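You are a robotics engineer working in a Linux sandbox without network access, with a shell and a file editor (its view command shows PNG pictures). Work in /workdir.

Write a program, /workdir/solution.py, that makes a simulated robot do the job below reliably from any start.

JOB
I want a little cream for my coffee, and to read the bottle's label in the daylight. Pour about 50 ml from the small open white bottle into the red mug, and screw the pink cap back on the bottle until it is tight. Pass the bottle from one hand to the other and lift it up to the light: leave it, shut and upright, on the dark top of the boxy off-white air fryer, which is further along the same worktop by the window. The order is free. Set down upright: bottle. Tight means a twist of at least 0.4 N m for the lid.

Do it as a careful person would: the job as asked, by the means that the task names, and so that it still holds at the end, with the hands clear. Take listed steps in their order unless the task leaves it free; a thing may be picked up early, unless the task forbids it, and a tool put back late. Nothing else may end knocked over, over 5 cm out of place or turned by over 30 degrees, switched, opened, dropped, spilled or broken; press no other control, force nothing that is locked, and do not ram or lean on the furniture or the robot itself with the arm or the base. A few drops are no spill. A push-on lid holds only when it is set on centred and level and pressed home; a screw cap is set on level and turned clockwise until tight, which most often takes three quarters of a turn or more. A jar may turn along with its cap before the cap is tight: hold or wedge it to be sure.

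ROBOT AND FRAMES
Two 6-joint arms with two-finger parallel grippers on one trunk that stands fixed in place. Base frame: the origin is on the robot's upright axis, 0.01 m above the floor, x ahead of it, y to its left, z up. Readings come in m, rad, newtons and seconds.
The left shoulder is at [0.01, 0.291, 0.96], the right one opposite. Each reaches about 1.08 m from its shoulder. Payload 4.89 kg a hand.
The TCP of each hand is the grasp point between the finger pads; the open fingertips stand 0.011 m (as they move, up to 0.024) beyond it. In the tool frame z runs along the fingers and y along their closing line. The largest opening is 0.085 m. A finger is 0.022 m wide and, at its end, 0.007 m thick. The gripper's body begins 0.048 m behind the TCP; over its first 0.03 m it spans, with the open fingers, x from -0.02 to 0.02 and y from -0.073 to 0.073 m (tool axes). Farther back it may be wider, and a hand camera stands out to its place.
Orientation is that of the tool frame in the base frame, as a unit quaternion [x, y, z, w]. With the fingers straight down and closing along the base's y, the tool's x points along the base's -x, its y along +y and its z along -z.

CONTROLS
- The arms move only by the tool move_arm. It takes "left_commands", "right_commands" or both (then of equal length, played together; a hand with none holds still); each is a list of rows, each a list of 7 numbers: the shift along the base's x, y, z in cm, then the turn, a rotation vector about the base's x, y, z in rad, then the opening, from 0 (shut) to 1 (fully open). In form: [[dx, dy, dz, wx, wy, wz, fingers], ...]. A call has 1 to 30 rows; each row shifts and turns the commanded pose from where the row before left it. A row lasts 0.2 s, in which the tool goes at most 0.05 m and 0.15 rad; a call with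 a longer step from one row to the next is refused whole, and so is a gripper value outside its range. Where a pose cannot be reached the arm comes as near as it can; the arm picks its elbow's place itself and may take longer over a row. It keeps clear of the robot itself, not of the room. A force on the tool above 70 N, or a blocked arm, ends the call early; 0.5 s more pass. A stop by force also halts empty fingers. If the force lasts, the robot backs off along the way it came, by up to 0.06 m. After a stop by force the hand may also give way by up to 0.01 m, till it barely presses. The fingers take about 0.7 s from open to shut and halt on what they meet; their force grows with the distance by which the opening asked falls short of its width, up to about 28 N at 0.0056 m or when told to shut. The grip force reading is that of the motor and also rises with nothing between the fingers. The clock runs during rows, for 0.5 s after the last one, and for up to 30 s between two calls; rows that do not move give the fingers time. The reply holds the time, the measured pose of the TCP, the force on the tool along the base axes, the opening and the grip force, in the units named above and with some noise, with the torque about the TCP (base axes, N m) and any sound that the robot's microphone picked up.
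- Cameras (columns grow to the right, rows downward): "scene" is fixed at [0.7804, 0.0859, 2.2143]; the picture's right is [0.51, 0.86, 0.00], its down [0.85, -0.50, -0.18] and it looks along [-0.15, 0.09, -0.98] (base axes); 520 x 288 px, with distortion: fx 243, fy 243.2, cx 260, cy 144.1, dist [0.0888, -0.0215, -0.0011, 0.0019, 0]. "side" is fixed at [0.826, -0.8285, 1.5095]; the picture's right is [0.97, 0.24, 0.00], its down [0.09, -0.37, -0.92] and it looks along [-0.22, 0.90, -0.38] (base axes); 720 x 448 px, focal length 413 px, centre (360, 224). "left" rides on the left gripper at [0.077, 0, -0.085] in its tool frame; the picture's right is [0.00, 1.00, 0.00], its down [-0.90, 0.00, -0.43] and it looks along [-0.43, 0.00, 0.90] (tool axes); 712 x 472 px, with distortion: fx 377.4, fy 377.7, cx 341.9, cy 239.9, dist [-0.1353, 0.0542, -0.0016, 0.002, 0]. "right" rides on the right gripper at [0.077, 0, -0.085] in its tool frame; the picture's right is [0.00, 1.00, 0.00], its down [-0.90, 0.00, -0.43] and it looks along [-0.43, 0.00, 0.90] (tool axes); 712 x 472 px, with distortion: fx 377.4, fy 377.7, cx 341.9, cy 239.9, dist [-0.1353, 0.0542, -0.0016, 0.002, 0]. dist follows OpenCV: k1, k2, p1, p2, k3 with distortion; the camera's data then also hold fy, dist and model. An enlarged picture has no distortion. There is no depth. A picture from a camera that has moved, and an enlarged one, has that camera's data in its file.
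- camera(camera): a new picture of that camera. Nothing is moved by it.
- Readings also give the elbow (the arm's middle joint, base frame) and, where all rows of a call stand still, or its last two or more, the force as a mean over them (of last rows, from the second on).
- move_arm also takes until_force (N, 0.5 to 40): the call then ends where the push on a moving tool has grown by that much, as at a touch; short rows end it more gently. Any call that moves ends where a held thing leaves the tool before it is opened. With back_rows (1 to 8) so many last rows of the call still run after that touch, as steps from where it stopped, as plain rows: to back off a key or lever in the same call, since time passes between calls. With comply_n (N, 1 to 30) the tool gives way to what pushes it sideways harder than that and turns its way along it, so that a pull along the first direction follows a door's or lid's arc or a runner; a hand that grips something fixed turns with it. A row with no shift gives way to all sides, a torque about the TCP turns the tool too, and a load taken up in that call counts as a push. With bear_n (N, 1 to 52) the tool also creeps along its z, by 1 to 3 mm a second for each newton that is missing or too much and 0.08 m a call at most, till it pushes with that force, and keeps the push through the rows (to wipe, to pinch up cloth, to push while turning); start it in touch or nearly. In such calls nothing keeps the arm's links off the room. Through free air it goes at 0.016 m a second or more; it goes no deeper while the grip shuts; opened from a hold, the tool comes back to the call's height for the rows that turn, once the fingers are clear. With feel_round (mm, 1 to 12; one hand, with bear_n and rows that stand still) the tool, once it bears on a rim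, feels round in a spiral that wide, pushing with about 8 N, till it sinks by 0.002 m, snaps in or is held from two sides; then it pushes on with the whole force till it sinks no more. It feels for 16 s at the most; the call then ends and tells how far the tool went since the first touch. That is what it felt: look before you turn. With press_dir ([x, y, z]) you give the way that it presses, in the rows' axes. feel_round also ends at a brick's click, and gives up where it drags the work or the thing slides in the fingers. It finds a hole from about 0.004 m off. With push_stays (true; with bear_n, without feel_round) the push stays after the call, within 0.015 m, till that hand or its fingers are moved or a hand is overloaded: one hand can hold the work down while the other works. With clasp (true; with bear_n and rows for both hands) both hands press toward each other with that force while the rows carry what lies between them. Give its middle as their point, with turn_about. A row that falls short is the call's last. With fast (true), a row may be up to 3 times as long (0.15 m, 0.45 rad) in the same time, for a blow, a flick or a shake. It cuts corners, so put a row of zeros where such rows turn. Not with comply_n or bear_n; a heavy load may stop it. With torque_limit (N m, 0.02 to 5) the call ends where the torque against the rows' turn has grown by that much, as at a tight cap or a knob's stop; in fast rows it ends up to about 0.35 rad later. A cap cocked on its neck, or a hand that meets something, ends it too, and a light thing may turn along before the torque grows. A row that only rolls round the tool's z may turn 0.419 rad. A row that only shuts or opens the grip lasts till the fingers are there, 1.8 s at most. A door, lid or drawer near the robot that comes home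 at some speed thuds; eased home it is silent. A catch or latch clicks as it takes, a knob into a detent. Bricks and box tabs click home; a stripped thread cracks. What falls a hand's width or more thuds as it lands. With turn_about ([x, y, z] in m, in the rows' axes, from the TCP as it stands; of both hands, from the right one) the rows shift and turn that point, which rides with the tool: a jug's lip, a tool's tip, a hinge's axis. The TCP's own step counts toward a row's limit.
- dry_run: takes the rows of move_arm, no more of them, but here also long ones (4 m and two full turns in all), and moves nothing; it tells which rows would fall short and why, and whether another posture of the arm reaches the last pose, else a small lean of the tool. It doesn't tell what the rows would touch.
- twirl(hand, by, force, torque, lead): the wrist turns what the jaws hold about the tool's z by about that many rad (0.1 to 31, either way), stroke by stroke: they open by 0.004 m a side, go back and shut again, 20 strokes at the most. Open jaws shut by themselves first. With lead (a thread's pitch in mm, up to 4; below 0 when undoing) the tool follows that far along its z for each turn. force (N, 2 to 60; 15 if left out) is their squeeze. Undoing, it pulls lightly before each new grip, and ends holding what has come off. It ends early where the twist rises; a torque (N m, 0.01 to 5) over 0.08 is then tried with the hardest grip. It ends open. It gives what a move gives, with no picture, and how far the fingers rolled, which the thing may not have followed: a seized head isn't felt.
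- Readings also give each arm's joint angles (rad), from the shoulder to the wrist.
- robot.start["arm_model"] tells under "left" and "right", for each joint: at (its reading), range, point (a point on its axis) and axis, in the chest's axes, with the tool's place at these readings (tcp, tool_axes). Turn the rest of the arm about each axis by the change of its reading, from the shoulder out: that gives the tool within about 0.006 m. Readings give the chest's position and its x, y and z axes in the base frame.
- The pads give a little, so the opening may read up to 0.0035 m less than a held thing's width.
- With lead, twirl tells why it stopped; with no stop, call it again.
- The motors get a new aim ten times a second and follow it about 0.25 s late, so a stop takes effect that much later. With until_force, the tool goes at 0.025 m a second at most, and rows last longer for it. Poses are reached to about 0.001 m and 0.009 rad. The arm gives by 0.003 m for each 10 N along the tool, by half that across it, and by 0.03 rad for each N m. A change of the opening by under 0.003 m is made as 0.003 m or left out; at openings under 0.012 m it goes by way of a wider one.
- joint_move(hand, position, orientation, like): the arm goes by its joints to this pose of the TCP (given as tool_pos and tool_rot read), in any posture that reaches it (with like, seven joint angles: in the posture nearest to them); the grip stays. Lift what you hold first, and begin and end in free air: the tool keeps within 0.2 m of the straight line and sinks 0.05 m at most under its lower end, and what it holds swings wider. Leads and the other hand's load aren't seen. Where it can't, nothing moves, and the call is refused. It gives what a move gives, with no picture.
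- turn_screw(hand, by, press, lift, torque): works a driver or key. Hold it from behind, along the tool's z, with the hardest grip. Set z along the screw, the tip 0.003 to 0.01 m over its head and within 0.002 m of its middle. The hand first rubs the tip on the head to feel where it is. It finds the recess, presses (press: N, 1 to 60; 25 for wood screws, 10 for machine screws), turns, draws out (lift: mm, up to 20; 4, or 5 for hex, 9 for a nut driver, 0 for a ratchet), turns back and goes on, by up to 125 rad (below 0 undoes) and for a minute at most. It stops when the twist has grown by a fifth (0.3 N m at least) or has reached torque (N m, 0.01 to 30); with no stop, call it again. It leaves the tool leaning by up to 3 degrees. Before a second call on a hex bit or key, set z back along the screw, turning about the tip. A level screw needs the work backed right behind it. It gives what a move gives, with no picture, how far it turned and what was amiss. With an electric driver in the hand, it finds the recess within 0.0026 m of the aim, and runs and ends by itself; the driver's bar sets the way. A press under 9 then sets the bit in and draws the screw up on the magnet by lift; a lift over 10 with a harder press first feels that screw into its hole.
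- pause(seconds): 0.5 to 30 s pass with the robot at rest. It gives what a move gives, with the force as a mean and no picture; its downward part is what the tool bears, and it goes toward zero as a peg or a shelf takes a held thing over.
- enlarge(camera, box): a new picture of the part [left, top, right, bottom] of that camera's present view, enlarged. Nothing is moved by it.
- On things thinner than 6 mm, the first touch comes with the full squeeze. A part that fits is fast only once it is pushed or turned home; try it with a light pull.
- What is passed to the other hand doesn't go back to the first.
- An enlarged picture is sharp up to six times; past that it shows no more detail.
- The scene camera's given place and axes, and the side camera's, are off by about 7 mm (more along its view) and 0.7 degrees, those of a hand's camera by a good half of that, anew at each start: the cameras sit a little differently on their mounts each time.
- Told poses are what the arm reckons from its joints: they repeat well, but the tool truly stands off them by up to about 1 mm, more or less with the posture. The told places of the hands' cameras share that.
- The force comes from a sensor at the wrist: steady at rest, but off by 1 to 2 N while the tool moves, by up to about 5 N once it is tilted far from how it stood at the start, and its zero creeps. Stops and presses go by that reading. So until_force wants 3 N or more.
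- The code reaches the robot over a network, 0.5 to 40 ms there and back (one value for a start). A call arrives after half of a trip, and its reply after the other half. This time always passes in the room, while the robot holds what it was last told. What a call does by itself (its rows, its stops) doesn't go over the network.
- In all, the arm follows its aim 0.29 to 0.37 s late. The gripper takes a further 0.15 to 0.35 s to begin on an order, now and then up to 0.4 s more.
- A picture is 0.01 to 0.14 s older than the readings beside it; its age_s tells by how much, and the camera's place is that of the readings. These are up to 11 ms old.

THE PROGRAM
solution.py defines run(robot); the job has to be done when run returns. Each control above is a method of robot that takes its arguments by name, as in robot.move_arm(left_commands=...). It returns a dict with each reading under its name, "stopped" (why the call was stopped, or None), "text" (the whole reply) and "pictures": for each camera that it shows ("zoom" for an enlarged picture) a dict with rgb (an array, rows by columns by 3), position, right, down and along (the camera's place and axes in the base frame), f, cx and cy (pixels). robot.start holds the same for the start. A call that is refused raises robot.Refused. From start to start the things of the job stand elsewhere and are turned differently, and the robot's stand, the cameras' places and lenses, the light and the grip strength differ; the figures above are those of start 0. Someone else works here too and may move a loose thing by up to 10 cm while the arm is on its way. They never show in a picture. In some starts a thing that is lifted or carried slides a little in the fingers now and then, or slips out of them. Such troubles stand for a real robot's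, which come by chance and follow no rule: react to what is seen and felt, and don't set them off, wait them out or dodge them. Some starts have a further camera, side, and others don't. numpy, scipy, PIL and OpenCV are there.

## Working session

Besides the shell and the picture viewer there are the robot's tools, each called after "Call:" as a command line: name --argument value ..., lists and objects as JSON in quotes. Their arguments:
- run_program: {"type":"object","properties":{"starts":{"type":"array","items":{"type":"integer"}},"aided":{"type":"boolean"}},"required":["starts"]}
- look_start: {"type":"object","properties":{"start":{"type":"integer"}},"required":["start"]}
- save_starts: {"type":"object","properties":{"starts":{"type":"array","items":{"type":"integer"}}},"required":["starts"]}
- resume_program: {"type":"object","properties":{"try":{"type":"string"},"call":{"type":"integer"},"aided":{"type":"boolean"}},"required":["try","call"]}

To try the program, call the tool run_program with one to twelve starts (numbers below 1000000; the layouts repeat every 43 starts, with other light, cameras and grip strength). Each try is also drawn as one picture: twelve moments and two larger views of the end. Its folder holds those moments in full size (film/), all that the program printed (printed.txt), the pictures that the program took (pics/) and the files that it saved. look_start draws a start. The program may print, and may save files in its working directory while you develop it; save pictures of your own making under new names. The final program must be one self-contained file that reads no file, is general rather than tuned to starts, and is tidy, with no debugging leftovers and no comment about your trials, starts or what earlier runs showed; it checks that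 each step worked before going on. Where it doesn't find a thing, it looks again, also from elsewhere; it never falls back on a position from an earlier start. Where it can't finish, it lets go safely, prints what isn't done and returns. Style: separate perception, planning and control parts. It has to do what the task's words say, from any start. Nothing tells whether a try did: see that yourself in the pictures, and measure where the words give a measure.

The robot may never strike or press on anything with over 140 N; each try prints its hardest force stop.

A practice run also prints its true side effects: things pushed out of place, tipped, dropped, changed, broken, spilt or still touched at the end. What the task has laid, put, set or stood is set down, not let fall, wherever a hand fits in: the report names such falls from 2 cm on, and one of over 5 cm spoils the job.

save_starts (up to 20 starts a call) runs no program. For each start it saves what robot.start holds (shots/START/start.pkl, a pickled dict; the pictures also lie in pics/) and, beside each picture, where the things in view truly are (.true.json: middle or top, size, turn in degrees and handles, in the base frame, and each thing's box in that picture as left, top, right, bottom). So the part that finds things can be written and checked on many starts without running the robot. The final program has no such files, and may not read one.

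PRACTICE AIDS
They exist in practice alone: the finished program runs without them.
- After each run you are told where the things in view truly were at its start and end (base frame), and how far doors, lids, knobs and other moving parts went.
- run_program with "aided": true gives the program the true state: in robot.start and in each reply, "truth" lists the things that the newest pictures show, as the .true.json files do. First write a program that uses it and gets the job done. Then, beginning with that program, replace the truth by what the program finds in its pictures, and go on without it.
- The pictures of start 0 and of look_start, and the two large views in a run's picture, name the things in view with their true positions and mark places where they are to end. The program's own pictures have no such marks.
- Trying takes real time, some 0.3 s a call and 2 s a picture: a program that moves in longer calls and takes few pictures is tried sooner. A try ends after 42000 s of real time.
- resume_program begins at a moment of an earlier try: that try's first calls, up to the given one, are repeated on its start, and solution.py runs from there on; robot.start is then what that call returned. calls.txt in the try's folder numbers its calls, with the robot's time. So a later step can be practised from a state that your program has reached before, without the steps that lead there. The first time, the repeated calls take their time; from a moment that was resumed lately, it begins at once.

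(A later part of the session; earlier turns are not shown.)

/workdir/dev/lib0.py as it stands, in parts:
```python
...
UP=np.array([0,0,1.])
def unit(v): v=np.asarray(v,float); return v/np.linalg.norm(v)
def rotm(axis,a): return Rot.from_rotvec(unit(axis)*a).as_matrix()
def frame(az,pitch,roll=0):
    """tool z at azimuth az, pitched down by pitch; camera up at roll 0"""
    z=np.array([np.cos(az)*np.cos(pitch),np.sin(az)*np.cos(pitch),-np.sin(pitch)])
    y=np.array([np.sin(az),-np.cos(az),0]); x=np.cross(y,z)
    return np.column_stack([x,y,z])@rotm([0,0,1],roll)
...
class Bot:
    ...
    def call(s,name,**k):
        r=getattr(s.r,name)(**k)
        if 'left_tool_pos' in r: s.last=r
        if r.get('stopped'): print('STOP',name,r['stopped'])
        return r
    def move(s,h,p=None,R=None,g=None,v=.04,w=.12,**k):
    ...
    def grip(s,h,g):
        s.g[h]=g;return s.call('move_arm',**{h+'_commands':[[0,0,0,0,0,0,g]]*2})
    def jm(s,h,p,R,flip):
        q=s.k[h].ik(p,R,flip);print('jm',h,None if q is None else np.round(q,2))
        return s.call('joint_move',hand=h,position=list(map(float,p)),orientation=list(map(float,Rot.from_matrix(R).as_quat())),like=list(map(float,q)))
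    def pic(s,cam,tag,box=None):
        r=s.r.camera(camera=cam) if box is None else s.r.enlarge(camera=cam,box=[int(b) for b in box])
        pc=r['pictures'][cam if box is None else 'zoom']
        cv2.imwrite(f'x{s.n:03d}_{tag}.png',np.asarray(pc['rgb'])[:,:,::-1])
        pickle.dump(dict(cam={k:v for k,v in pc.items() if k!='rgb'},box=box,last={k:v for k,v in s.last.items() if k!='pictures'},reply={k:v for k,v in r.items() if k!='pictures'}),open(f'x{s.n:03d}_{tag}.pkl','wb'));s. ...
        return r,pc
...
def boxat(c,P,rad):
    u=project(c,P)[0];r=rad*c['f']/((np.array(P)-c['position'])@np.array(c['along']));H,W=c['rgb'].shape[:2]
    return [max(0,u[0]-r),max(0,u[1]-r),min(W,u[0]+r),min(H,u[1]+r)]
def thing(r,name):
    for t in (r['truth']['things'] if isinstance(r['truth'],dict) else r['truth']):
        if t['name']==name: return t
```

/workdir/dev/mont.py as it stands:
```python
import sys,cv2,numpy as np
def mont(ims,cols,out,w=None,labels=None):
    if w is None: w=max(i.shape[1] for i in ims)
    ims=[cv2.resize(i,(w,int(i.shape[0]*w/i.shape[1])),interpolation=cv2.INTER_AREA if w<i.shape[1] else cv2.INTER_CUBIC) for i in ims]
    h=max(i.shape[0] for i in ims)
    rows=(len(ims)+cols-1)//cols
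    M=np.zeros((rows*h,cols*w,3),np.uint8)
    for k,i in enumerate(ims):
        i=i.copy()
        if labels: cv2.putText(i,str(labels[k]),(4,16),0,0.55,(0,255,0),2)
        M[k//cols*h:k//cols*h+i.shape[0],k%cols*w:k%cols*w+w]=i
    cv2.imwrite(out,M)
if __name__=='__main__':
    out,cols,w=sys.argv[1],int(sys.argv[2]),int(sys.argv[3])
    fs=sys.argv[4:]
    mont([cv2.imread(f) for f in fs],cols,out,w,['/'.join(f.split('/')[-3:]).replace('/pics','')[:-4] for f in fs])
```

View /tmp/a.png

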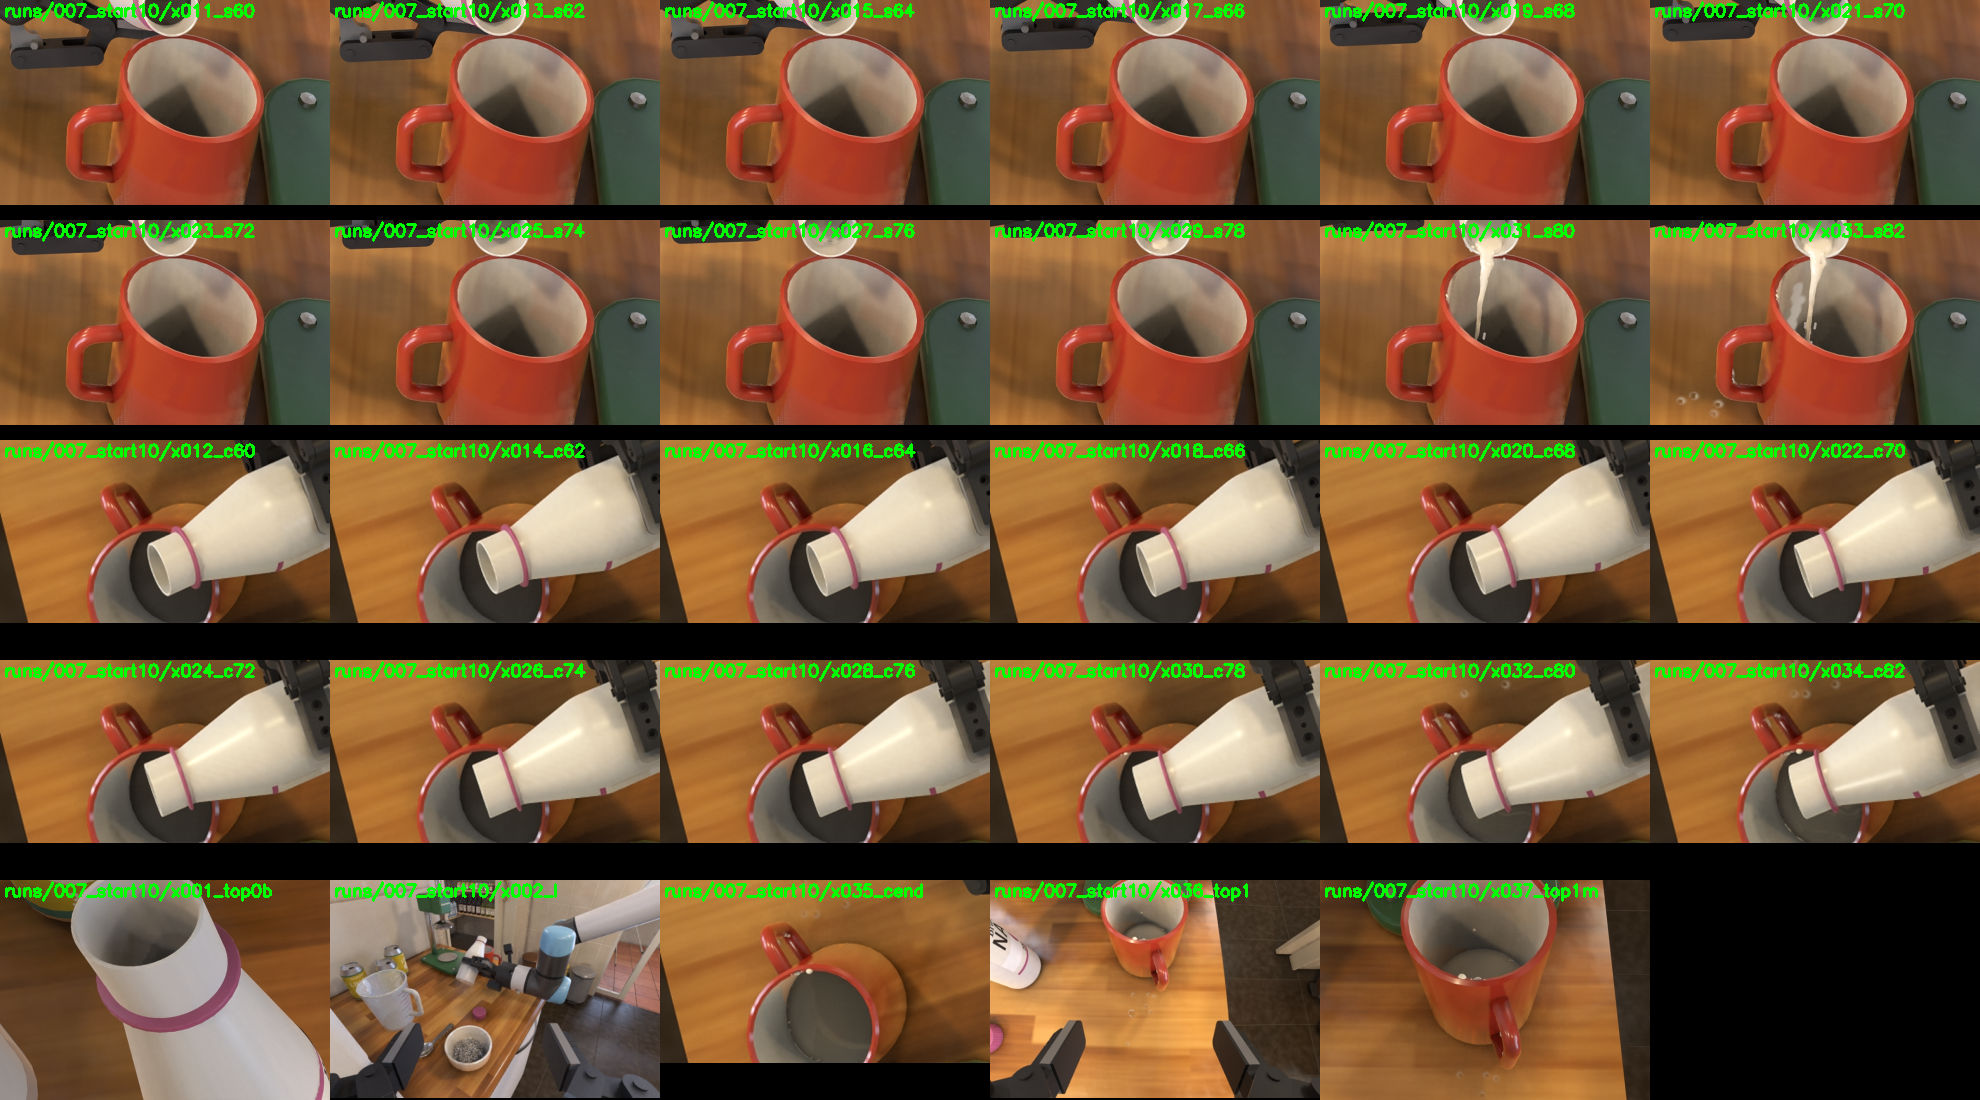

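```bash
cd /workdir; python3 dev/mont.py /tmp/a.png 2 800 runs/007_start10/x0*_{cend,top1m,s78,s82}.png
```

```text
(no output)
```

View /tmp/a.png

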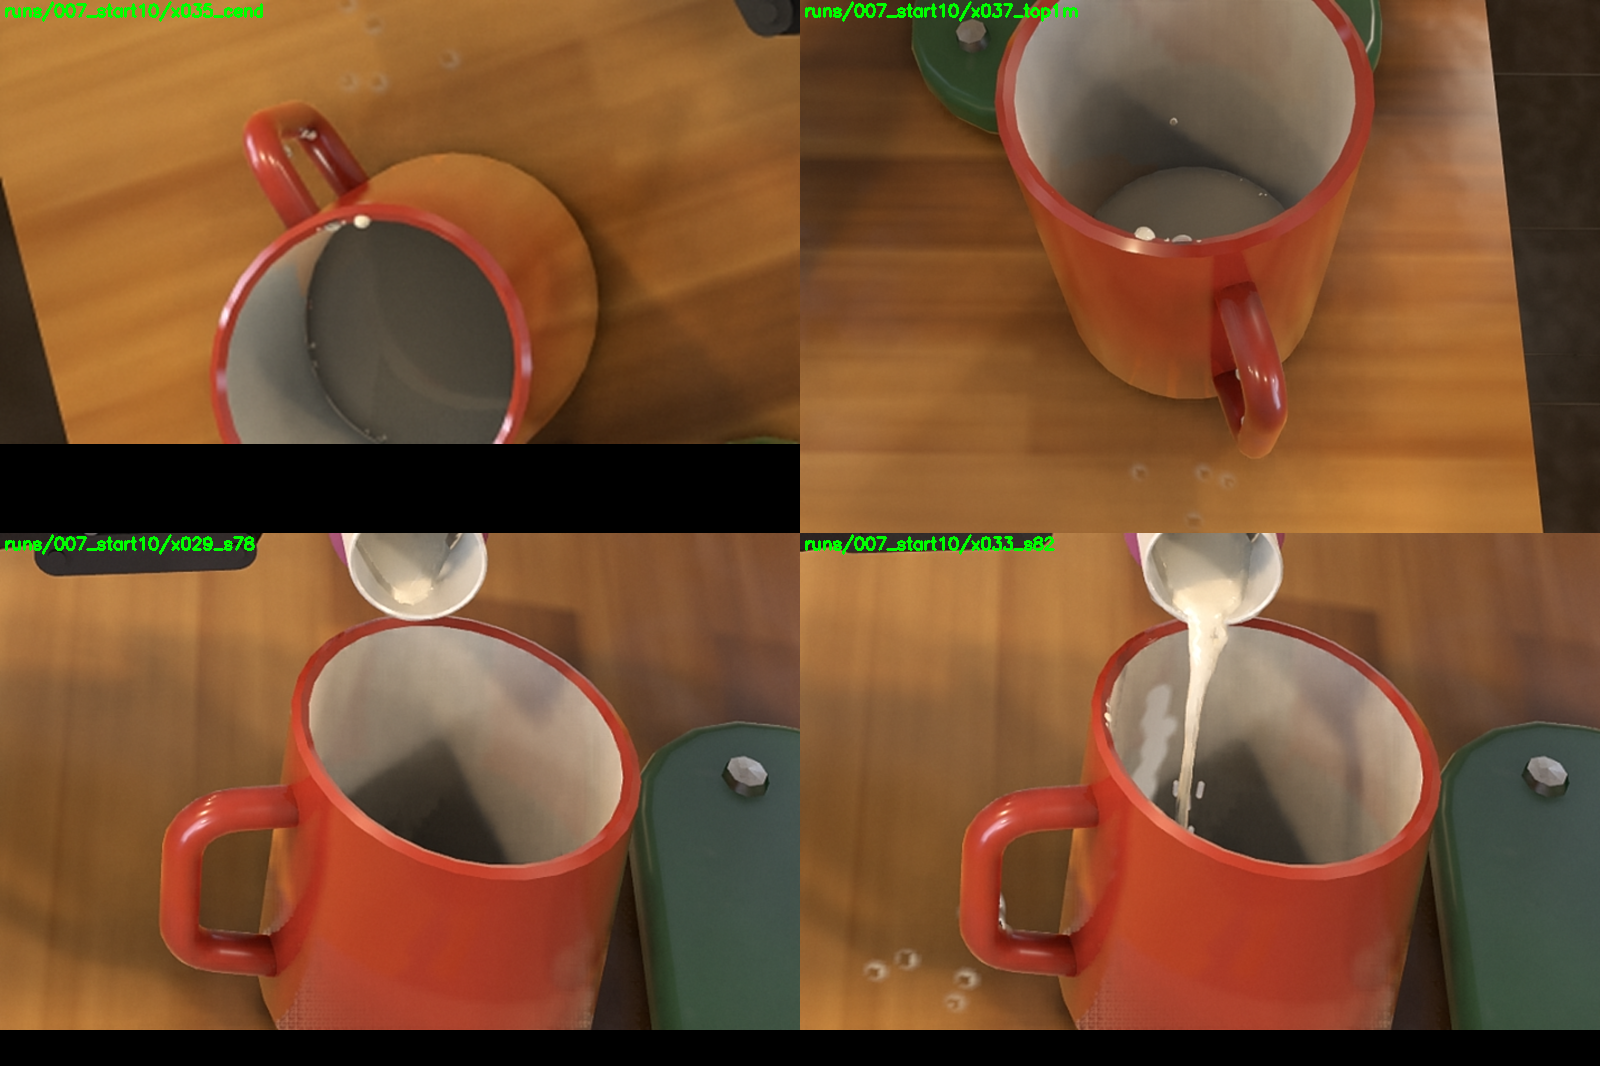

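```bash
cd /workdir
cat >> dev/lib0.py <<'E'
import builtins
def print(*a):
    with open('log.txt','a') as f: builtins.print(*a,file=f)
def aim(pos,target,off=0.):
    d=unit(np.array(target)-pos);R=frame(np.arctan2(d[1],d[0]),-np.arcsin(d[2])-0.445+off)
    return np.array(pos)-R@[.077,0,-.085],R
def extra(r): return [l for l in r['text'].split('\n') if not l.startswith(('left_','right_','chest','time','left joints','right joints'))]
def down(az): return frame(az,np.pi/2,np.pi)
D=np.radians
E
cat > dev/e4.py <<'E'
def run(robot):
    b=Bot(robot);S=robot.start
    sc=S['pictures']['scene'];sd=S['pictures']['side']
    B=np.array(thing(S,'cream bottle')['centre']);M=np.array(thing(S,'red mug')['centre']);F=np.array(thing(S,'air fryer')['centre'])
    tz=thing(S,'red mug')['foot_top_z'][0]
    def lg(tag,r,h='right'):
        t=thing(r,'cream bottle');l=thing(r,'lid')
        print(tag,r['time_s'],r[h+'_tool_pos'],'gap',r[h+'_finger_gap'],'F',r.get(h+'_mean force',r[h+'_force']),r[h+'_torque'],t and (t['centre'],t['tilt'],t['yaw']),l and (l['centre'],l.get('tilt'),l.get('yaw')),extra(r))
    r=b.jm('right',[B[0]-.25,B[1]-.05,tz+.25],frame(0,.6),-1)
    r,pc=b.pic('right','r1');C=np.array(thing(r,'lid')['centre'])
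    R0=frame(0,D(10));H=.075
    b.move('right',[B[0]-.12,B[1],tz+H+.021],R0)
    b.move('right',[B[0],B[1],tz+H],R0,v=.02)
    lg('grip',b.grip('right',0))
    lg('lift',b.move('right',[B[0],B[1],tz+H+.015],R0,v=.005))
    b.pic('right','inhand')
    lg('lift',b.move('right',[B[0],B[1],tz+H+.06],R0,v=.01))
    d=np.array([np.cos(D(-55)),np.sin(D(-55)),0])
    def pose(deg):
        T=rotm(np.cross(UP,d),D(deg));back=max(0,70-deg)
        lip=np.array([M[0],M[1],tz+.092+.02+back*.0017])-d*(.012+back*.0012)
        return lip-T@(d*.016+UP*(.158-H)),T@R0
    for deg in (20,45,70): lg(deg,b.move('right',*pose(deg),v=.02,w=.08))
    r,pc=b.pic('right','p70');b.pic('side','sd',boxat(sd,M+[-.05,.03,.05],.18))
    box=[340,0,712,247]
    for deg in (74,77,79,80,81,82,83,84):
        lg(deg,b.move('right',*pose(deg),v=.01,w=.03));b.pic('right',f'p{deg}a',box)
        lg('  p',b.call('pause',seconds=1));lg('  p',b.call('pause',seconds=1))
        b.pic('right',f'p{deg}b',box)
    b.move('right',*pose(70),v=.02,w=.08);b.call('pause',seconds=1);b.pic('right',f'pend',box)
    for deg in (45,20): b.move('right',*pose(deg),v=.02,w=.08)
    X=np.array([.58,0,1.08])
    b.move('right',[.75,-.2,1.15],R0,v=.03)
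    lg('ho',b.move('right',X+UP*H,frame(D(65),D(10)),v=.03))
    RL=frame(D(-65),D(15));pL=X+UP*.035
    b.jm('left',pL-RL[:,2]*.14,RL,-1)
    b.pic('left','lpre')
    lg('lin',b.move('left',pL,RL,v=.015),'left')
    b.pic('scene','ho',boxat(sc,X,.2));b.pic('side','ho',boxat(sd,X+UP*.07,.16))
    lg('lgrip',b.grip('left',0),'left');lg('ropen',b.grip('right',1))
    p,R=b.pose('right');lg('rout',b.move('right',p-R[:,2]*.12,R,v=.02))
    b.pic('left','linhand');b.pic('right','seeleft')
    b.move('right',[.55,-.3,1.2],frame(D(10),D(30)))
    r=b.jm('right',[C[0]-.08,C[1]-.08,tz+.2],down(0),1)
    b.move('right',[C[0],C[1],tz+.08],down(0));r,_=b.pic('right','cap');lg('cap',b.call('pause',seconds=.5))
E
cat dev/lib0.py dev/e4.py > solution.py
python3 -c "
import pickle,numpy as np
from scipy.spatial.transform import Rotation as R
for s in list(range(0,45,5))+[43,44,1]:
    d=pickle.load(open(f'shots/{s}/start.pkl','rb'));c=d['pictures']['right'];k=d['pictures']['scene']
    print(s,c['f'],c['cx'],c['cy'],c['dist'][:2],R.from_quat(d['right_tool_rot']).inv().apply(c['position']-d['right_tool_pos']).round(3),k['position'],k['f'],k['dist'][:2])"
```

```text
0 377.4 341.9 239.9 [-0.1353  0.0542] [ 0.078  0.    -0.085] [0.7804 0.0859 2.2143] 243.0 [ 0.0888 -0.0215]
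5 377.4 341.9 239.9 [-0.1353  0.0542] [ 0.078  0.    -0.085] [ 0.8068 -0.0138  2.1742] 318.8 [ 0.0888 -0.0215]
10 377.4 341.9 239.9 [-0.1353  0.0542] [ 0.078  0.    -0.085] [ 0.8122 -0.006   2.2119] 255.9 [ 0.0888 -0.0215]
15 377.4 341.9 239.9 [-0.1353  0.0542] [ 0.078  0.    -0.085] [ 0.6761 -0.1127  2.1921] 267.9 [ 0.0888 -0.0215]
20 377.4 341.9 239.9 [-0.1353  0.0542] [ 0.078  0.    -0.085] [ 0.8938 -0.0331  2.1859] 287.3 [ 0.0888 -0.0215]
25 377.4 341.9 239.9 [-0.1353  0.0542] [ 0.078 -0.    -0.085] [ 0.8568 -0.0324  2.1539] 338.9 [ 0.0888 -0.0215]
30 377.4 341.9 239.9 [-0.1353  0.0542] [ 0.078  0.    -0.085] [ 0.8307 -0.2783  2.1733] 246.1 [ 0.0888 -0.0215]
35 377.4 341.9 239.9 [-0.1353  0.0542] [ 0.078  0.    -0.085] [ 0.8154 -0.1571  2.1936] 246.1 [ 0.0888 -0.0215]
40 377.4 341.9 239.9 [-0.1353  0.0542] [ 0.078  0.    -0.085] [ 0.7841 -0.1522  2.1474] 264.3 [ 0.0888 -0.0215]
43 377.4 341.9 239.9 [-0.1353  0.0542] [ 0.078  0.    -0.085] [ 0.6651 -0.0395  2.2041] 255.3 [ 0.0888 -0.0215]
44 377.4 341.9 239.9 [-0.1353  0.0542] [ 0.078  0.    -0.085] [ 0.8496 -0.0472  2.2077] 287.7 [ 0.0888 -0.0215]
1 377.4 341.9 239.9 [-0.1353  0.0542] [ 0.078 -0.    -0.085] [ 0.87   -0.0492  2.2104] 327.2 [ 0.0888 -0.0215]
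```

Call:
run_program --starts '[10]' --aided true

```text
start 10: the program ran to its end; ended at 84 s after 75 calls; force stops 0; side effects: cream bottle is still touched; picture: runs/008_start10/film.png
truly, at the start (base frame, m): cream bottle middle [0.9, -0.172, 0.982], turned 41.0 degrees; red mug middle [0.9, -0.356, 0.95], turned -77.0 degrees; air fryer middle [0.931, 0.255, 1.054], turned -94.0 degrees
truly, at the end (base frame, m): cream bottle middle [0.58, 0.0, 1.16], turned 106.0 degrees; red mug middle [0.9, -0.356, 0.95], turned -77.0 degrees; air fryer middle [0.931, 0.255, 1.054], turned -94.0 degrees; lid middle [0.789, -0.147, 0.912], turned -4.0 degrees; sugar bowl middle [0.757, -0.014, 0.929], turned -4.0 degrees; sugar spoon middle [0.853, -0.01, 0.908], turned -4.0 degrees; measuring jug middle [0.979, -0.016, 0.969], turned -164.0 degrees; air fryer timer dial middle [0.78, 0.207, 1.14], turned to 0.0 degrees (shut 0.0, open 270.0); empty can middle [1.118, -0.093, 0.961], turned -64.0 degrees; can crusher ram middle [1.086, -0.347, 1.112], slid to 0.0 (shut 0.0, open 0.1); air fryer temperature dial middle [0.788, 0.323, 1.14], turned to 0.0 degrees (shut 0.0, open 270.0); air fryer basket middle [0.844, 0.261, 0.99], slid to 0.0 (shut 0.0, open 0.195); empty can middle [1.188, -0.173, 0.961], turned -34.0 degrees; empty can middle [1.198, -0.024, 0.961], turned -94.0 degrees
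truly, parts that move: air fryer timer dial turns from 0 (shut) to 270 (open) degrees: 0 at the start, 0 to 0 on the way, 0 at the end; can crusher ram slides from 0 (shut) to 100 (open) mm: 0 at the start, 0 to 0 on the way, 0 at the end; air fryer basket slides from 0 (shut) to 195 (open) mm: 0 at the start, 0 to 0 on the way, 0 at the end; can crusher lever turns from 0 (shut) to 125 (open) degrees: 0 at the start, 0 to 0 on the way, 0 at the end; air fryer temperature dial turns from 0 (shut) to 270 (open) degrees: 0 at the start, 0 to 0 on the way, 0 at the end
```

```bash
cd /workdir; R=runs/008_start10; grep -v '^  p' $R/log.txt | tail -11 | cut -c1-260; grep '^  p' $R/log.txt | sed 's/.*F \[[^,]*,[^,]*, \([^]]*\)\].*/\1/' | tr '\n' ' '; python3 dev/mont.py /tmp/a.png 5 400 $R/x0*_{inhand,p70,sd,p77b,p79b,p80b,p81b,p82a,p83b,p84b,pend,lpre,ho,linhand,seeleft,cap}.png
```

```text
82 40.9 [0.8448, -0.2777, 1.0202] gap 0.058 F [-0.4, 0.4, -2.6] [-0.05, -0.07, -0.1] ([0.847, -0.282, 1.021], 81, 36.0) ([0.789, -0.147, 0.912], 0, -4.0) []
83 44.8 [0.8451, -0.277, 1.0204] gap 0.058 F [0.4, 0.1, -3.2] [0.03, -0.07, 0.01] ([0.848, -0.281, 1.022], 83, 36.0) ([0.789, -0.147, 0.912], 0, -4.0) []
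84 48.8 [0.8444, -0.2774, 1.0224] gap 0.058 F [0.5, 0.3, -3.1] [0.04, -0.07, -0.01] ([0.847, -0.281, 1.023], 84, 36.0) ([0.789, -0.147, 0.912], 0, -4.0) []
ho 63.1 [0.5804, 0.0007, 1.156] gap 0.058 F [-1.0, 0.2, -1.7] [-0.05, -0.02, -0.15] ([0.58, 0.0, 1.161], 0, 106.0) ([0.789, -0.147, 0.912], 0, -4.0) []
jm left [-0.14  0.08  0.    1.73 -0.49 -0.4  -0.7 ]
lin 68.8 [0.58, -0.0006, 1.1152] gap 0.0853 F [0.8, 0.2, -1.2] [-0.13, -0.08, -0.04] ([0.581, 0.0, 1.161], 0, 106.0) ([0.789, -0.147, 0.912], 0, -4.0) []
lgrip 71.2 [0.5803, -0.0003, 1.1151] gap 0.0584 F [1.38, 0.09, -1.12] [-0.15, -0.09, 0.18] ([0.581, 0.0, 1.161], 0, 106.0) ([0.789, -0.147, 0.912], 0, -4.0) []
ropen 72.8 [0.5808, 0.0003, 1.1558] gap 0.0853 F [-0.75, 0.43, 0.76] [-0.13, 0.1, -0.14] ([0.58, 0.0, 1.16], 0, 106.0) ([0.789, -0.147, 0.912], 0, -4.0) []
rout 74.7 [0.5307, -0.1072, 1.1761] gap 0.0853 F [-1.2, 0.8, 0.0] [-0.03, 0.01, -0.22] ([0.58, 0.0, 1.16], 0, 106.0) ([0.789, -0.147, 0.912], 0, -4.0) []
jm right [0.09 0.42 0.   1.17 1.58 1.57 0.09]
cap 83.9 [0.7886, -0.1478, 0.9827] gap 0.0853 F [-0.02, -0.35, 0.24] [0.07, 0.0, 0.0] ([0.58, 0.0, 1.16], 0, 106.0) ([0.789, -0.147, 0.912], 0, -4.0) []
-2.88 -2.87 -2.81 -2.8 -3.23 -3.21 -2.79 -2.76 -2.92 -2.9 -2.39 -2.38 -3.18 -3.15 -3.11 -3.06 
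```

View /tmp/a.png

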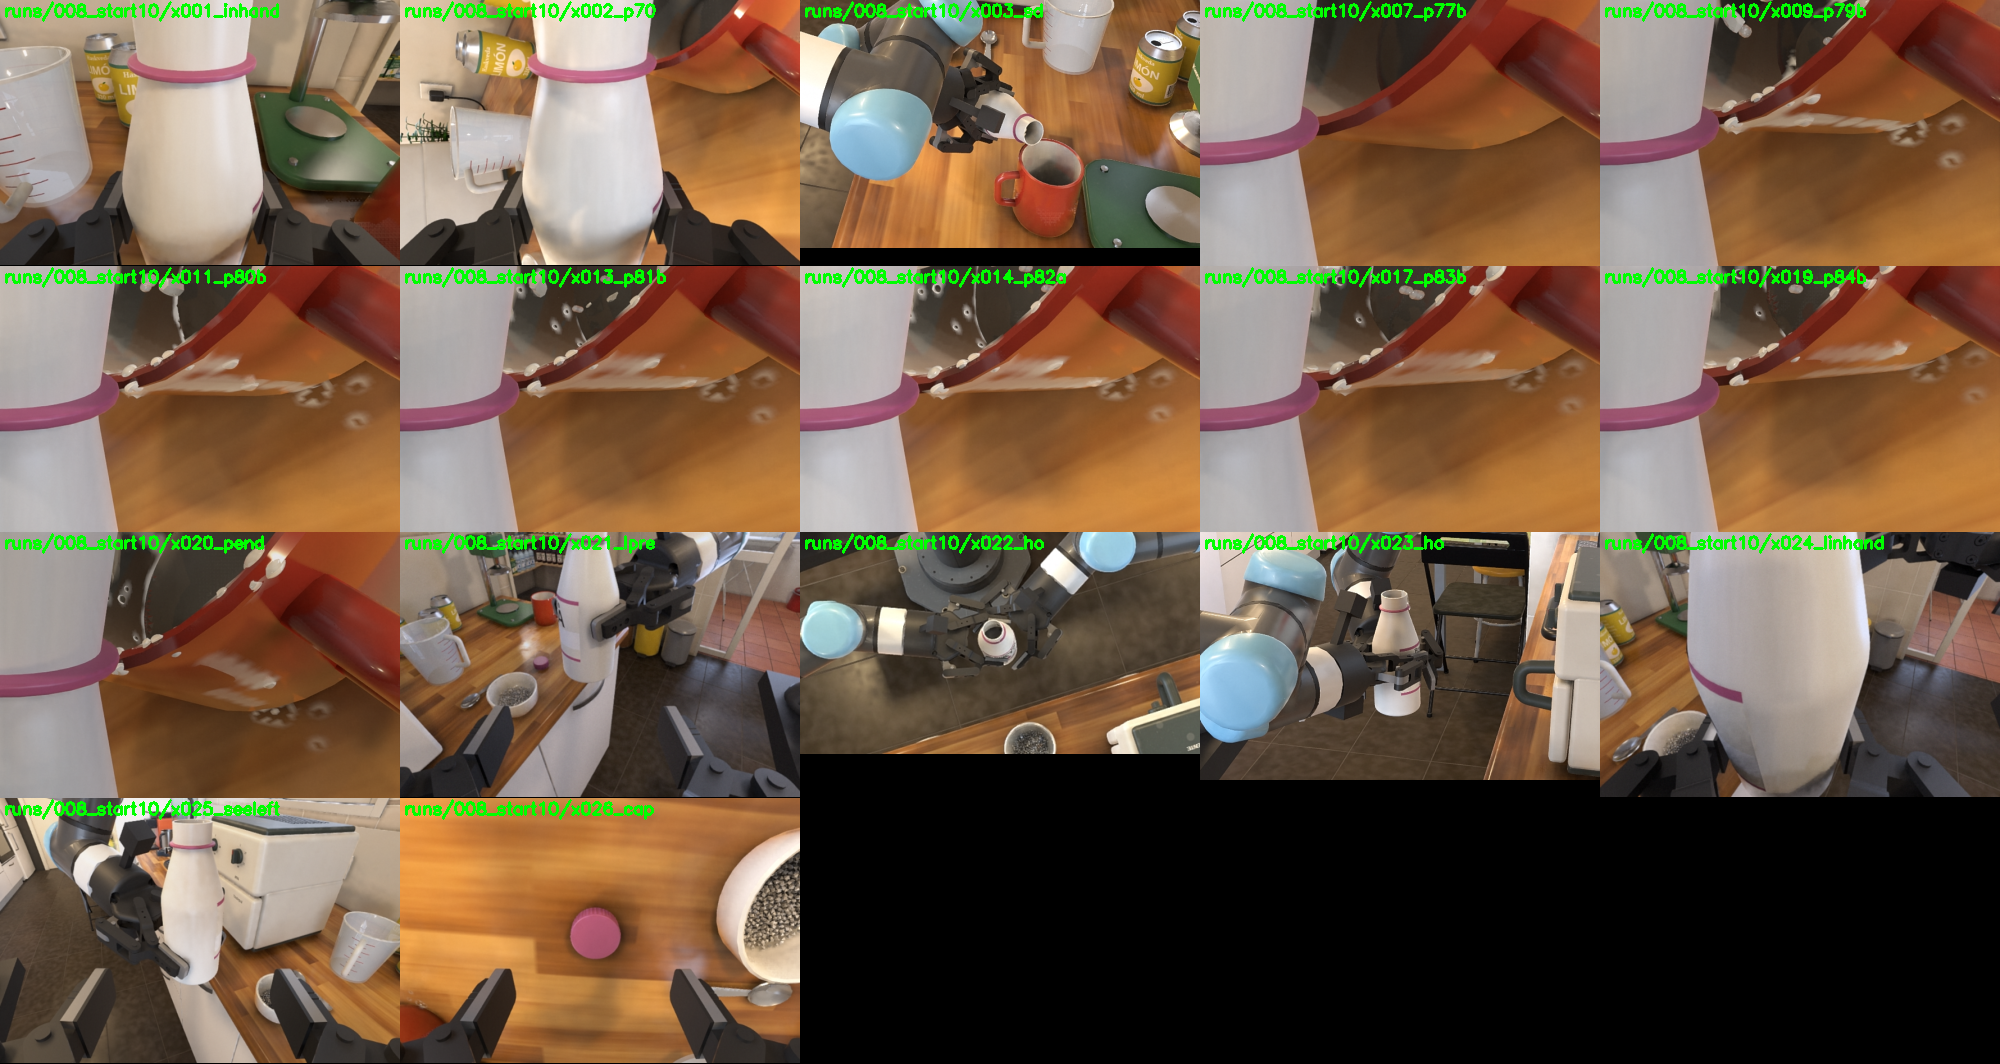

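```bash
cd /workdir; cat > dev/e5.py <<'E'
def run(robot):
    b=Bot(robot);S=robot.start
    print(list(S.keys()))
    def lg(tag,r,h='right'):
        t=thing(r,'cream bottle');l=thing(r,'lid')
        print(tag,r['time_s'],r[h+'_tool_pos'],'gap',r[h+'_finger_gap'],'F',r.get(h+'_mean force',r[h+'_force']),r[h+'_torque'],'q6',r[h+'_joint angles'][6],t and (t['centre'],t['tilt'],t['yaw']),l and (l['centre'],l.get('tilt'),l.get('yaw')),extra(r))
    C=np.array(thing(S,'lid')['centre']);tz=C[2]-.008;B=np.array(thing(S,'cream bottle')['centre'])
    b.grip('right',.65)
    lg('touch',b.move('right',[C[0],C[1],tz+.01],down(0),v=.005,until_force=6));lg('p',b.call('pause',seconds=.5))
    lg('up',b.move('right',[C[0],C[1],tz+.025],down(0),v=.005))
    lg('grip',b.grip('right',0));b.pic('right','capin')
    lg('lift',b.move('right',[C[0],C[1],tz+.08],down(0),v=.01))
    b.move('right',[.66,-.17,1.3],down(0))
    R=down(D(60));top=B[2]+.079
    lg('over',b.move('right',[B[0],B[1],top+.05],R));lg('over',b.move('right',[B[0],B[1],top+.04],R))
    r,pc=b.pic('right','over');b.pic('right','overz',boxat(pc,[B[0],B[1],top+.005],.04))
    r,sd=b.pic('side','side');b.pic('side','sidez',boxat(sd,B+[0,0,.12],.15))
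    lg('touch',b.move('right',[B[0],B[1],top+.005],R,v=.002,until_force=6));lg('p',b.call('pause',seconds=.5))
    b.pic('side','sidez',boxat(sd,B+[0,0,.08],.04));b.pic('right','on')
    r=b.call('twirl',hand='right',by=12,torque=.6,lead=3,force=20);lg('twirl',r);print(thing(r,'lid'))
    b.pic('side','sidez',boxat(sd,B+[0,0,.08],.04));b.pic('right','tight')
E
cat dev/lib0.py dev/e5.py > solution.py
```

```text
(no output)
```

Call:
resume_program --try "008_start10" --call 75 --aided true

```text
start 10: the program ran to its end; ended at 149 s after 21 calls; force stops 0; side effects: cream bottle is still touched; cream bottle/cap is still touched; picture: runs/009_start10/film.png
truly, at the start (base frame, m): cream bottle middle [0.9, -0.172, 0.982], turned 41.0 degrees; red mug middle [0.9, -0.356, 0.95], turned -77.0 degrees; air fryer middle [0.931, 0.255, 1.054], turned -94.0 degrees
truly, at the end (base frame, m): cream bottle middle [0.58, -0.002, 1.157], turned 100.0 degrees; red mug middle [0.9, -0.356, 0.95], turned -77.0 degrees; air fryer middle [0.931, 0.255, 1.054], turned -94.0 degrees; lid middle [0.583, -0.009, 1.231], turned -38.0 degrees; sugar bowl middle [0.757, -0.014, 0.929], turned -4.0 degrees; air fryer timer dial middle [0.78, 0.207, 1.14], turned to 0.0 degrees (shut 0.0, open 270.0); sugar spoon middle [0.853, -0.01, 0.908], turned -4.0 degrees; air fryer temperature dial middle [0.788, 0.323, 1.14], turned to 0.0 degrees (shut 0.0, open 270.0); air fryer basket middle [0.844, 0.261, 0.99], slid to 0.0 (shut 0.0, open 0.195); measuring jug middle [0.979, -0.016, 0.969], turned -164.0 degrees
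truly, parts that move: air fryer timer dial turns from 0 (shut) to 270 (open) degrees: 0 at the start, 0 to 0 on the way, 0 at the end; can crusher ram slides from 0 (shut) to 100 (open) mm: 0 at the start, 0 to 0 on the way, 0 at the end; air fryer basket slides from 0 (shut) to 195 (open) mm: 0 at the start, 0 to 0 on the way, 0 at the end; can crusher lever turns from 0 (shut) to 125 (open) degrees: 0 at the start, 0 to 0 on the way, 0 at the end; air fryer temperature dial turns from 0 (shut) to 270 (open) degrees: 0 at the start, 0 to 0 on the way, 0 at the end; small yellow food box lid turns from 0 (shut) to 115 (open) degrees: -0 at the start, -0 to -0 on the way, -0 at the end; food box cupboard right door turns from 0 (shut) to 95 (open) degrees: 0 at the start, 0 to 0 on the way, 0 at the end
```

```bash
cd /workdir; R=runs/009_start10; cut -c1-600 $R/log.txt; python3 dev/mont.py /tmp/a.png 3 600 $R/x0*_{capin,overz,sidez,on,tight}.png
```

```text
['stopped', 'text', 'time_s', 'left_tool_pos', 'left_tool_rot', 'left_force', 'left_mean force', 'left_torque', 'left_finger_gap', 'left_grip_force', 'left_joint angles', 'left_elbow', 'right_tool_pos', 'right_tool_rot', 'right_force', 'right_mean force', 'right_torque', 'right_finger_gap', 'right_grip_force', 'right_joint angles', 'right_elbow', 'chest position', 'chest axes', 'truth', 'pictures', 'arm_model']
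STOP move_arm stopped in row 14 (right hand): the force on the tool changed by as much as was asked; the commanded pose now lies on the row's line, as far along as the tool got
touch 89.0 [0.7885, -0.1464, 0.923] gap 0.0552 F [-0.8, -0.2, 1.1] [0.02, -0.09, 0.02] q6 0.192 ([0.58, 0.0, 1.16], 0, 106.0) ([0.789, -0.147, 0.912], 0, -4.0) ["stopped in row 14 (right hand): the force on the tool changed by as much as was asked; the commanded pose now lies on the row's line, as far along as the tool got"]
p 90.1 [0.7884, -0.1464, 0.923] gap 0.0552 F [-0.13, -0.25, 0.51] [0.01, -0.08, 0.02] q6 0.192 ([0.58, 0.0, 1.16], 0, 106.0) ([0.789, -0.147, 0.912], 0, -4.0) []
up 91.1 [0.7892, -0.1469, 0.9288] gap 0.0552 F [0.1, 0.4, -0.3] [-0.08, 0.0, -0.02] q6 0.183 ([0.58, 0.0, 1.16], 0, 106.0) ([0.789, -0.147, 0.912], 0, -4.0) []
grip 93.4 [0.7893, -0.1469, 0.9288] gap 0.0372 F [0.04, 0.34, -0.16] [-0.07, 0.01, -0.02] q6 0.183 ([0.58, 0.0, 1.16], 0, 106.0) ([0.789, -0.148, 0.912], 0, -4.0) []
lift 95.3 [0.7895, -0.1469, 0.9839] gap 0.0372 F [-0.2, 0.3, -0.5] [-0.06, -0.01, 0.0] q6 0.183 ([0.58, 0.0, 1.16], 0, 106.0) ([0.789, -0.148, 0.967], 0, -4.0) []
over 100.2 [0.5798, -0.0001, 1.2901] gap 0.0372 F [-0.8, -0.5, -0.3] [0.07, -0.09, -0.01] q6 -0.562 ([0.58, 0.0, 1.16], 0, 106.0) ([0.58, -0.002, 1.273], 0, 56.0) []
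over 101.0 [0.5809, -0.0001, 1.2785] gap 0.0372 F [-0.1, -0.1, 0.6] [-0.01, 0.01, 0.01] q6 -0.572 ([0.58, 0.0, 1.16], 0, 106.0) ([0.581, -0.002, 1.261], 0, 56.0) []
STOP move_arm stopped in row 13 (right hand): the force on the tool changed by as much as was asked; the commanded pose now lies on the row's line, as far along as the tool got
touch 104.2 [0.5797, -0.0, 1.2628] gap 0.0372 F [0.3, 0.4, -0.2] [-0.07, -0.03, 0.0] q6 -0.572 ([0.58, -0.001, 1.158], 0, 106.0) ([0.579, -0.002, 1.245], 0, 56.0) ["stopped in row 13 (right hand): the force on the tool changed by as much as was asked; the commanded pose now lies on the row's line, as far along as the tool got"]
p 105.2 [0.5798, 0.0002, 1.2625] gap 0.0372 F [-0.16, 0.05, -0.42] [0.0, -0.04, -0.01] q6 -0.571 ([0.58, -0.001, 1.158], 0, 106.0) ([0.579, -0.001, 1.245], 0, 56.0) []
STOP twirl the grip shut on nothing
twirl 149.0 [0.5779, 0.0029, 1.2645] gap 0.0 F [-0.35, 0.59, 2.19] [0.05, 0.02, -0.01] q6 0.042 ([0.58, -0.002, 1.157], 6, 100.0) ([0.583, -0.009, 1.231], 6, -38.0) ['fingers rolled: 7.557', 'strokes: 4', 'stopped: the grip shut on nothing']
{'name': 'lid', 'centre': [0.583, -0.009, 1.231], 'size': [0.038, 0.038, 0.016], 'yaw': -38.0, 'tilt': 6, 'foot_top_z': [1.221, 1.242]}
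```

View /tmp/a.png

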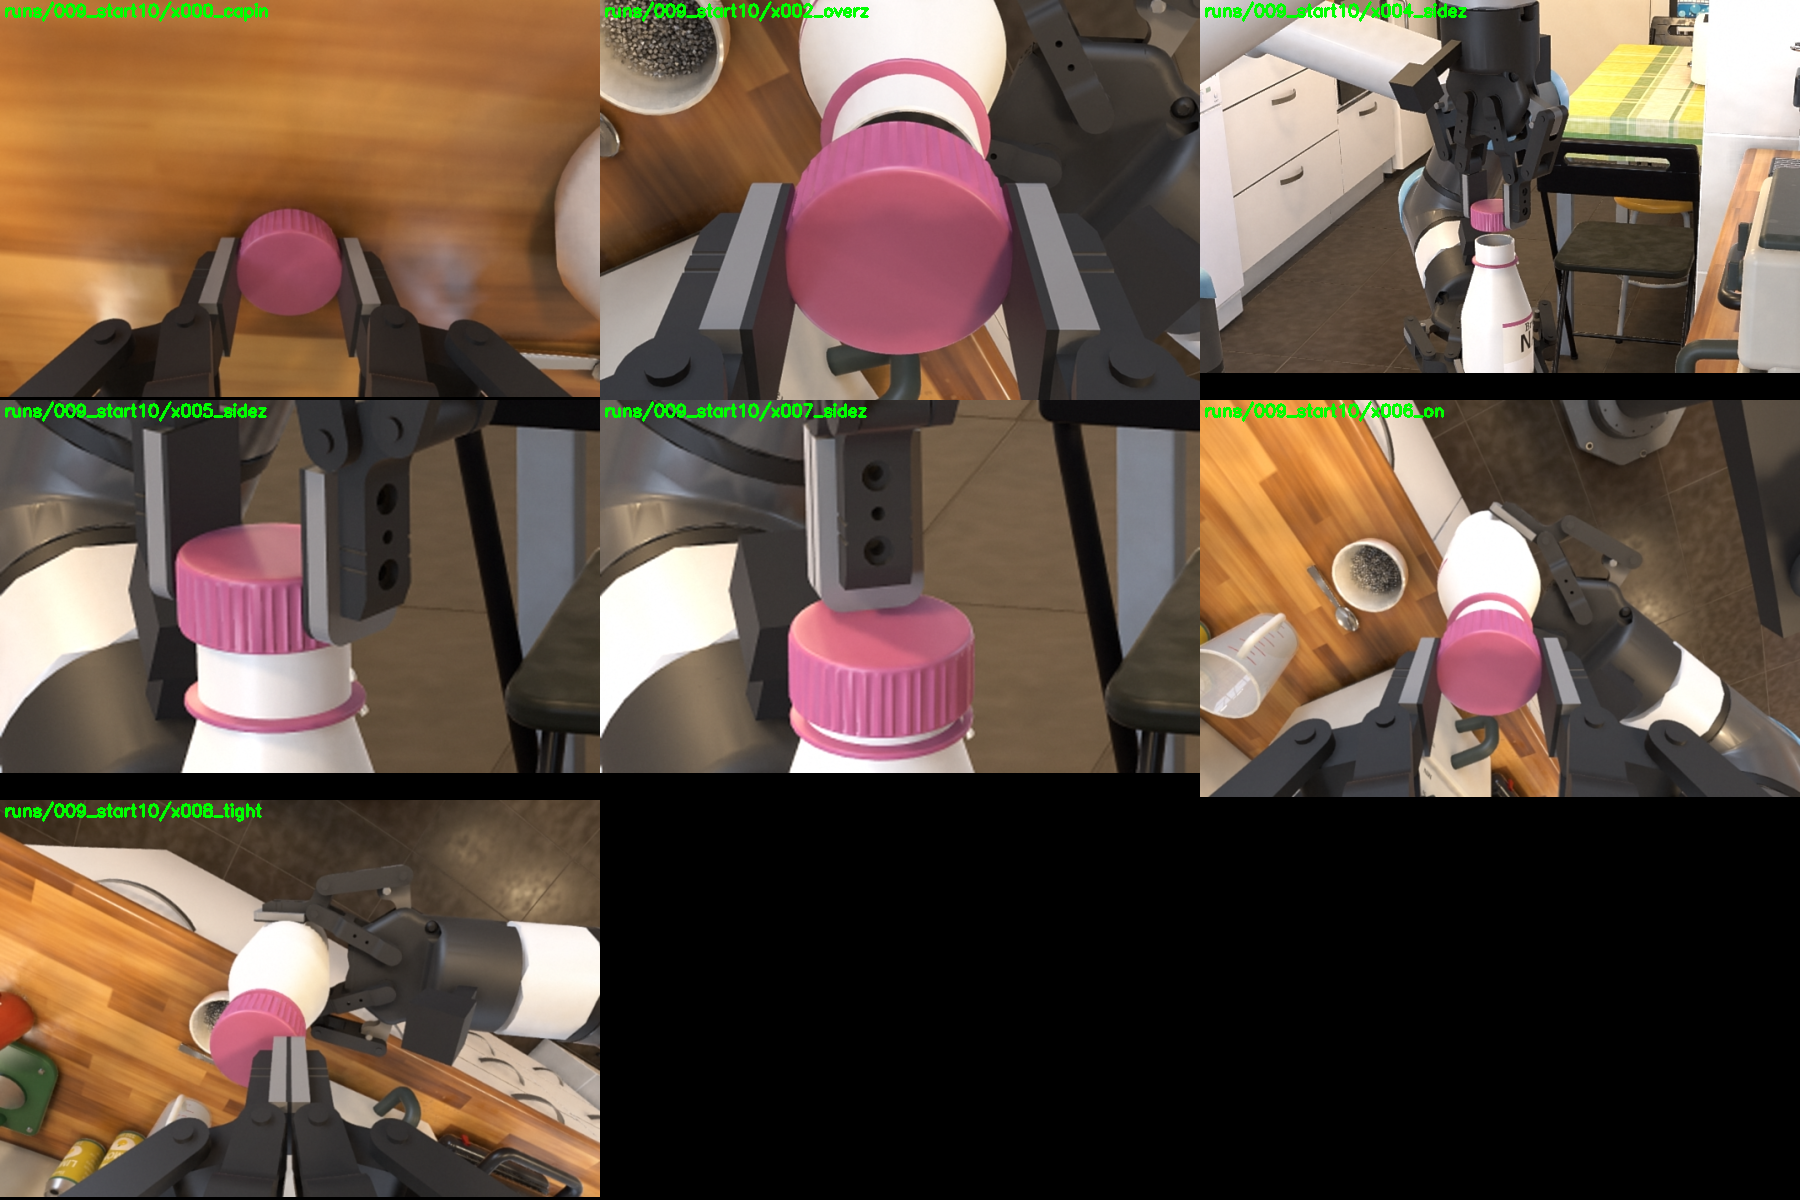

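```bash
cd /workdir; cat > dev/e6.py <<'E'
def run(robot):
    b=Bot(robot);S=robot.start
    def lg(tag,r,h='right'):
        t=thing(r,'cream bottle');l=thing(r,'lid');mm=lambda p:np.round((np.array(p)-B0)*1000,1).tolist()
        print(tag,mm(r[h+'_tool_pos']),r[h+'_finger_gap'],'F',r.get(h+'_mean force',r[h+'_force']),'Tz',r[h+'_torque'][2],r['left_torque'][2],'q6',r[h+'_joint angles'][6],'B',mm(np.array(t['centre'])+[0,0,.079]),t['tilt'],t['yaw'],'L',mm(l['centre']),l.get('tilt'),l.get('yaw'),[e[:60] for e in extra(r)])
    C=np.array(thing(S,'lid')['centre']);tz=C[2]-.008;B=np.array(thing(S,'cream bottle')['centre']);B0=B+[0,0,.079]
    b.grip('right',.65)
    b.move('right',[C[0],C[1],tz+.03],down(0),v=.01)
    b.move('right',[C[0],C[1],tz+.0235],down(0),v=.003)
    lg('grip',b.grip('right',0))
    b.move('right',[C[0],C[1],tz+.08],down(0),v=.01)
    b.move('right',[.66,-.17,1.3],down(0))
    R=down(D(170));top=B[2]+.079
    r=b.move('right',[B[0],B[1],top+.04],R);off=np.array(thing(r,'lid')['centre'])-r['right_tool_pos'];print(off)
    for dz in (12,9,7,5,3,1,-1,-2,-3,-4):
        r=b.move('right',B0+[0,0,dz/1000]-off,R,v=.001);lg(dz,r)
        if r['right_force'][2]>3:break
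    for i in range(14):
        r=b.call('move_arm',right_commands=[[0,0,0,0,0,-.2,0]]*2);lg('turn',r)
        if abs(r['right_torque'][2])>.5:break
    r,sd=b.pic('side','side');b.pic('side','sidez',boxat(sd,B+[0,0,.08],.04))
E
cat dev/lib0.py dev/e6.py > solution.py
```

```text
(no output)
```

Call:
resume_program --try "008_start10" --call 75 --aided true

```text
start 10: the program ran to its end; ended at 126 s after 30 calls; force stops 0; side effects: cream bottle is still touched; cream bottle/cap is still touched; picture: runs/010_start10/film.png
truly, at the start (base frame, m): cream bottle middle [0.9, -0.172, 0.982], turned 41.0 degrees; red mug middle [0.9, -0.356, 0.95], turned -77.0 degrees; air fryer middle [0.931, 0.255, 1.054], turned -94.0 degrees
truly, at the end (base frame, m): cream bottle middle [0.579, 0.002, 1.161], turned 99.0 degrees; red mug middle [0.9, -0.356, 0.95], turned -77.0 degrees; air fryer middle [0.931, 0.255, 1.054], turned -94.0 degrees; lid middle [0.578, 0.002, 1.235], turned -107.0 degrees; sugar bowl middle [0.757, -0.014, 0.929], turned -4.0 degrees; air fryer timer dial middle [0.78, 0.207, 1.14], turned to 0.0 degrees (shut 0.0, open 270.0); sugar spoon middle [0.853, -0.01, 0.908], turned -4.0 degrees; air fryer temperature dial middle [0.788, 0.323, 1.14], turned to 0.0 degrees (shut 0.0, open 270.0); air fryer basket middle [0.844, 0.261, 0.99], slid to 0.0 (shut 0.0, open 0.195); measuring jug middle [0.979, -0.016, 0.969], turned -164.0 degrees
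truly, parts that move: air fryer timer dial turns from 0 (shut) to 270 (open) degrees: 0 at the start, 0 to 0 on the way, 0 at the end; can crusher ram slides from 0 (shut) to 100 (open) mm: 0 at the start, 0 to 0 on the way, 0 at the end; air fryer temperature dial turns from 0 (shut) to 270 (open) degrees: 0 at the start, 0 to 0 on the way, 0 at the end; air fryer basket slides from 0 (shut) to 195 (open) mm: 0 at the start, 0 to 0 on the way, 0 at the end; food box cupboard right door turns from 0 (shut) to 95 (open) degrees: 0 at the start, 0 to 0 on the way, 0 at the end
```

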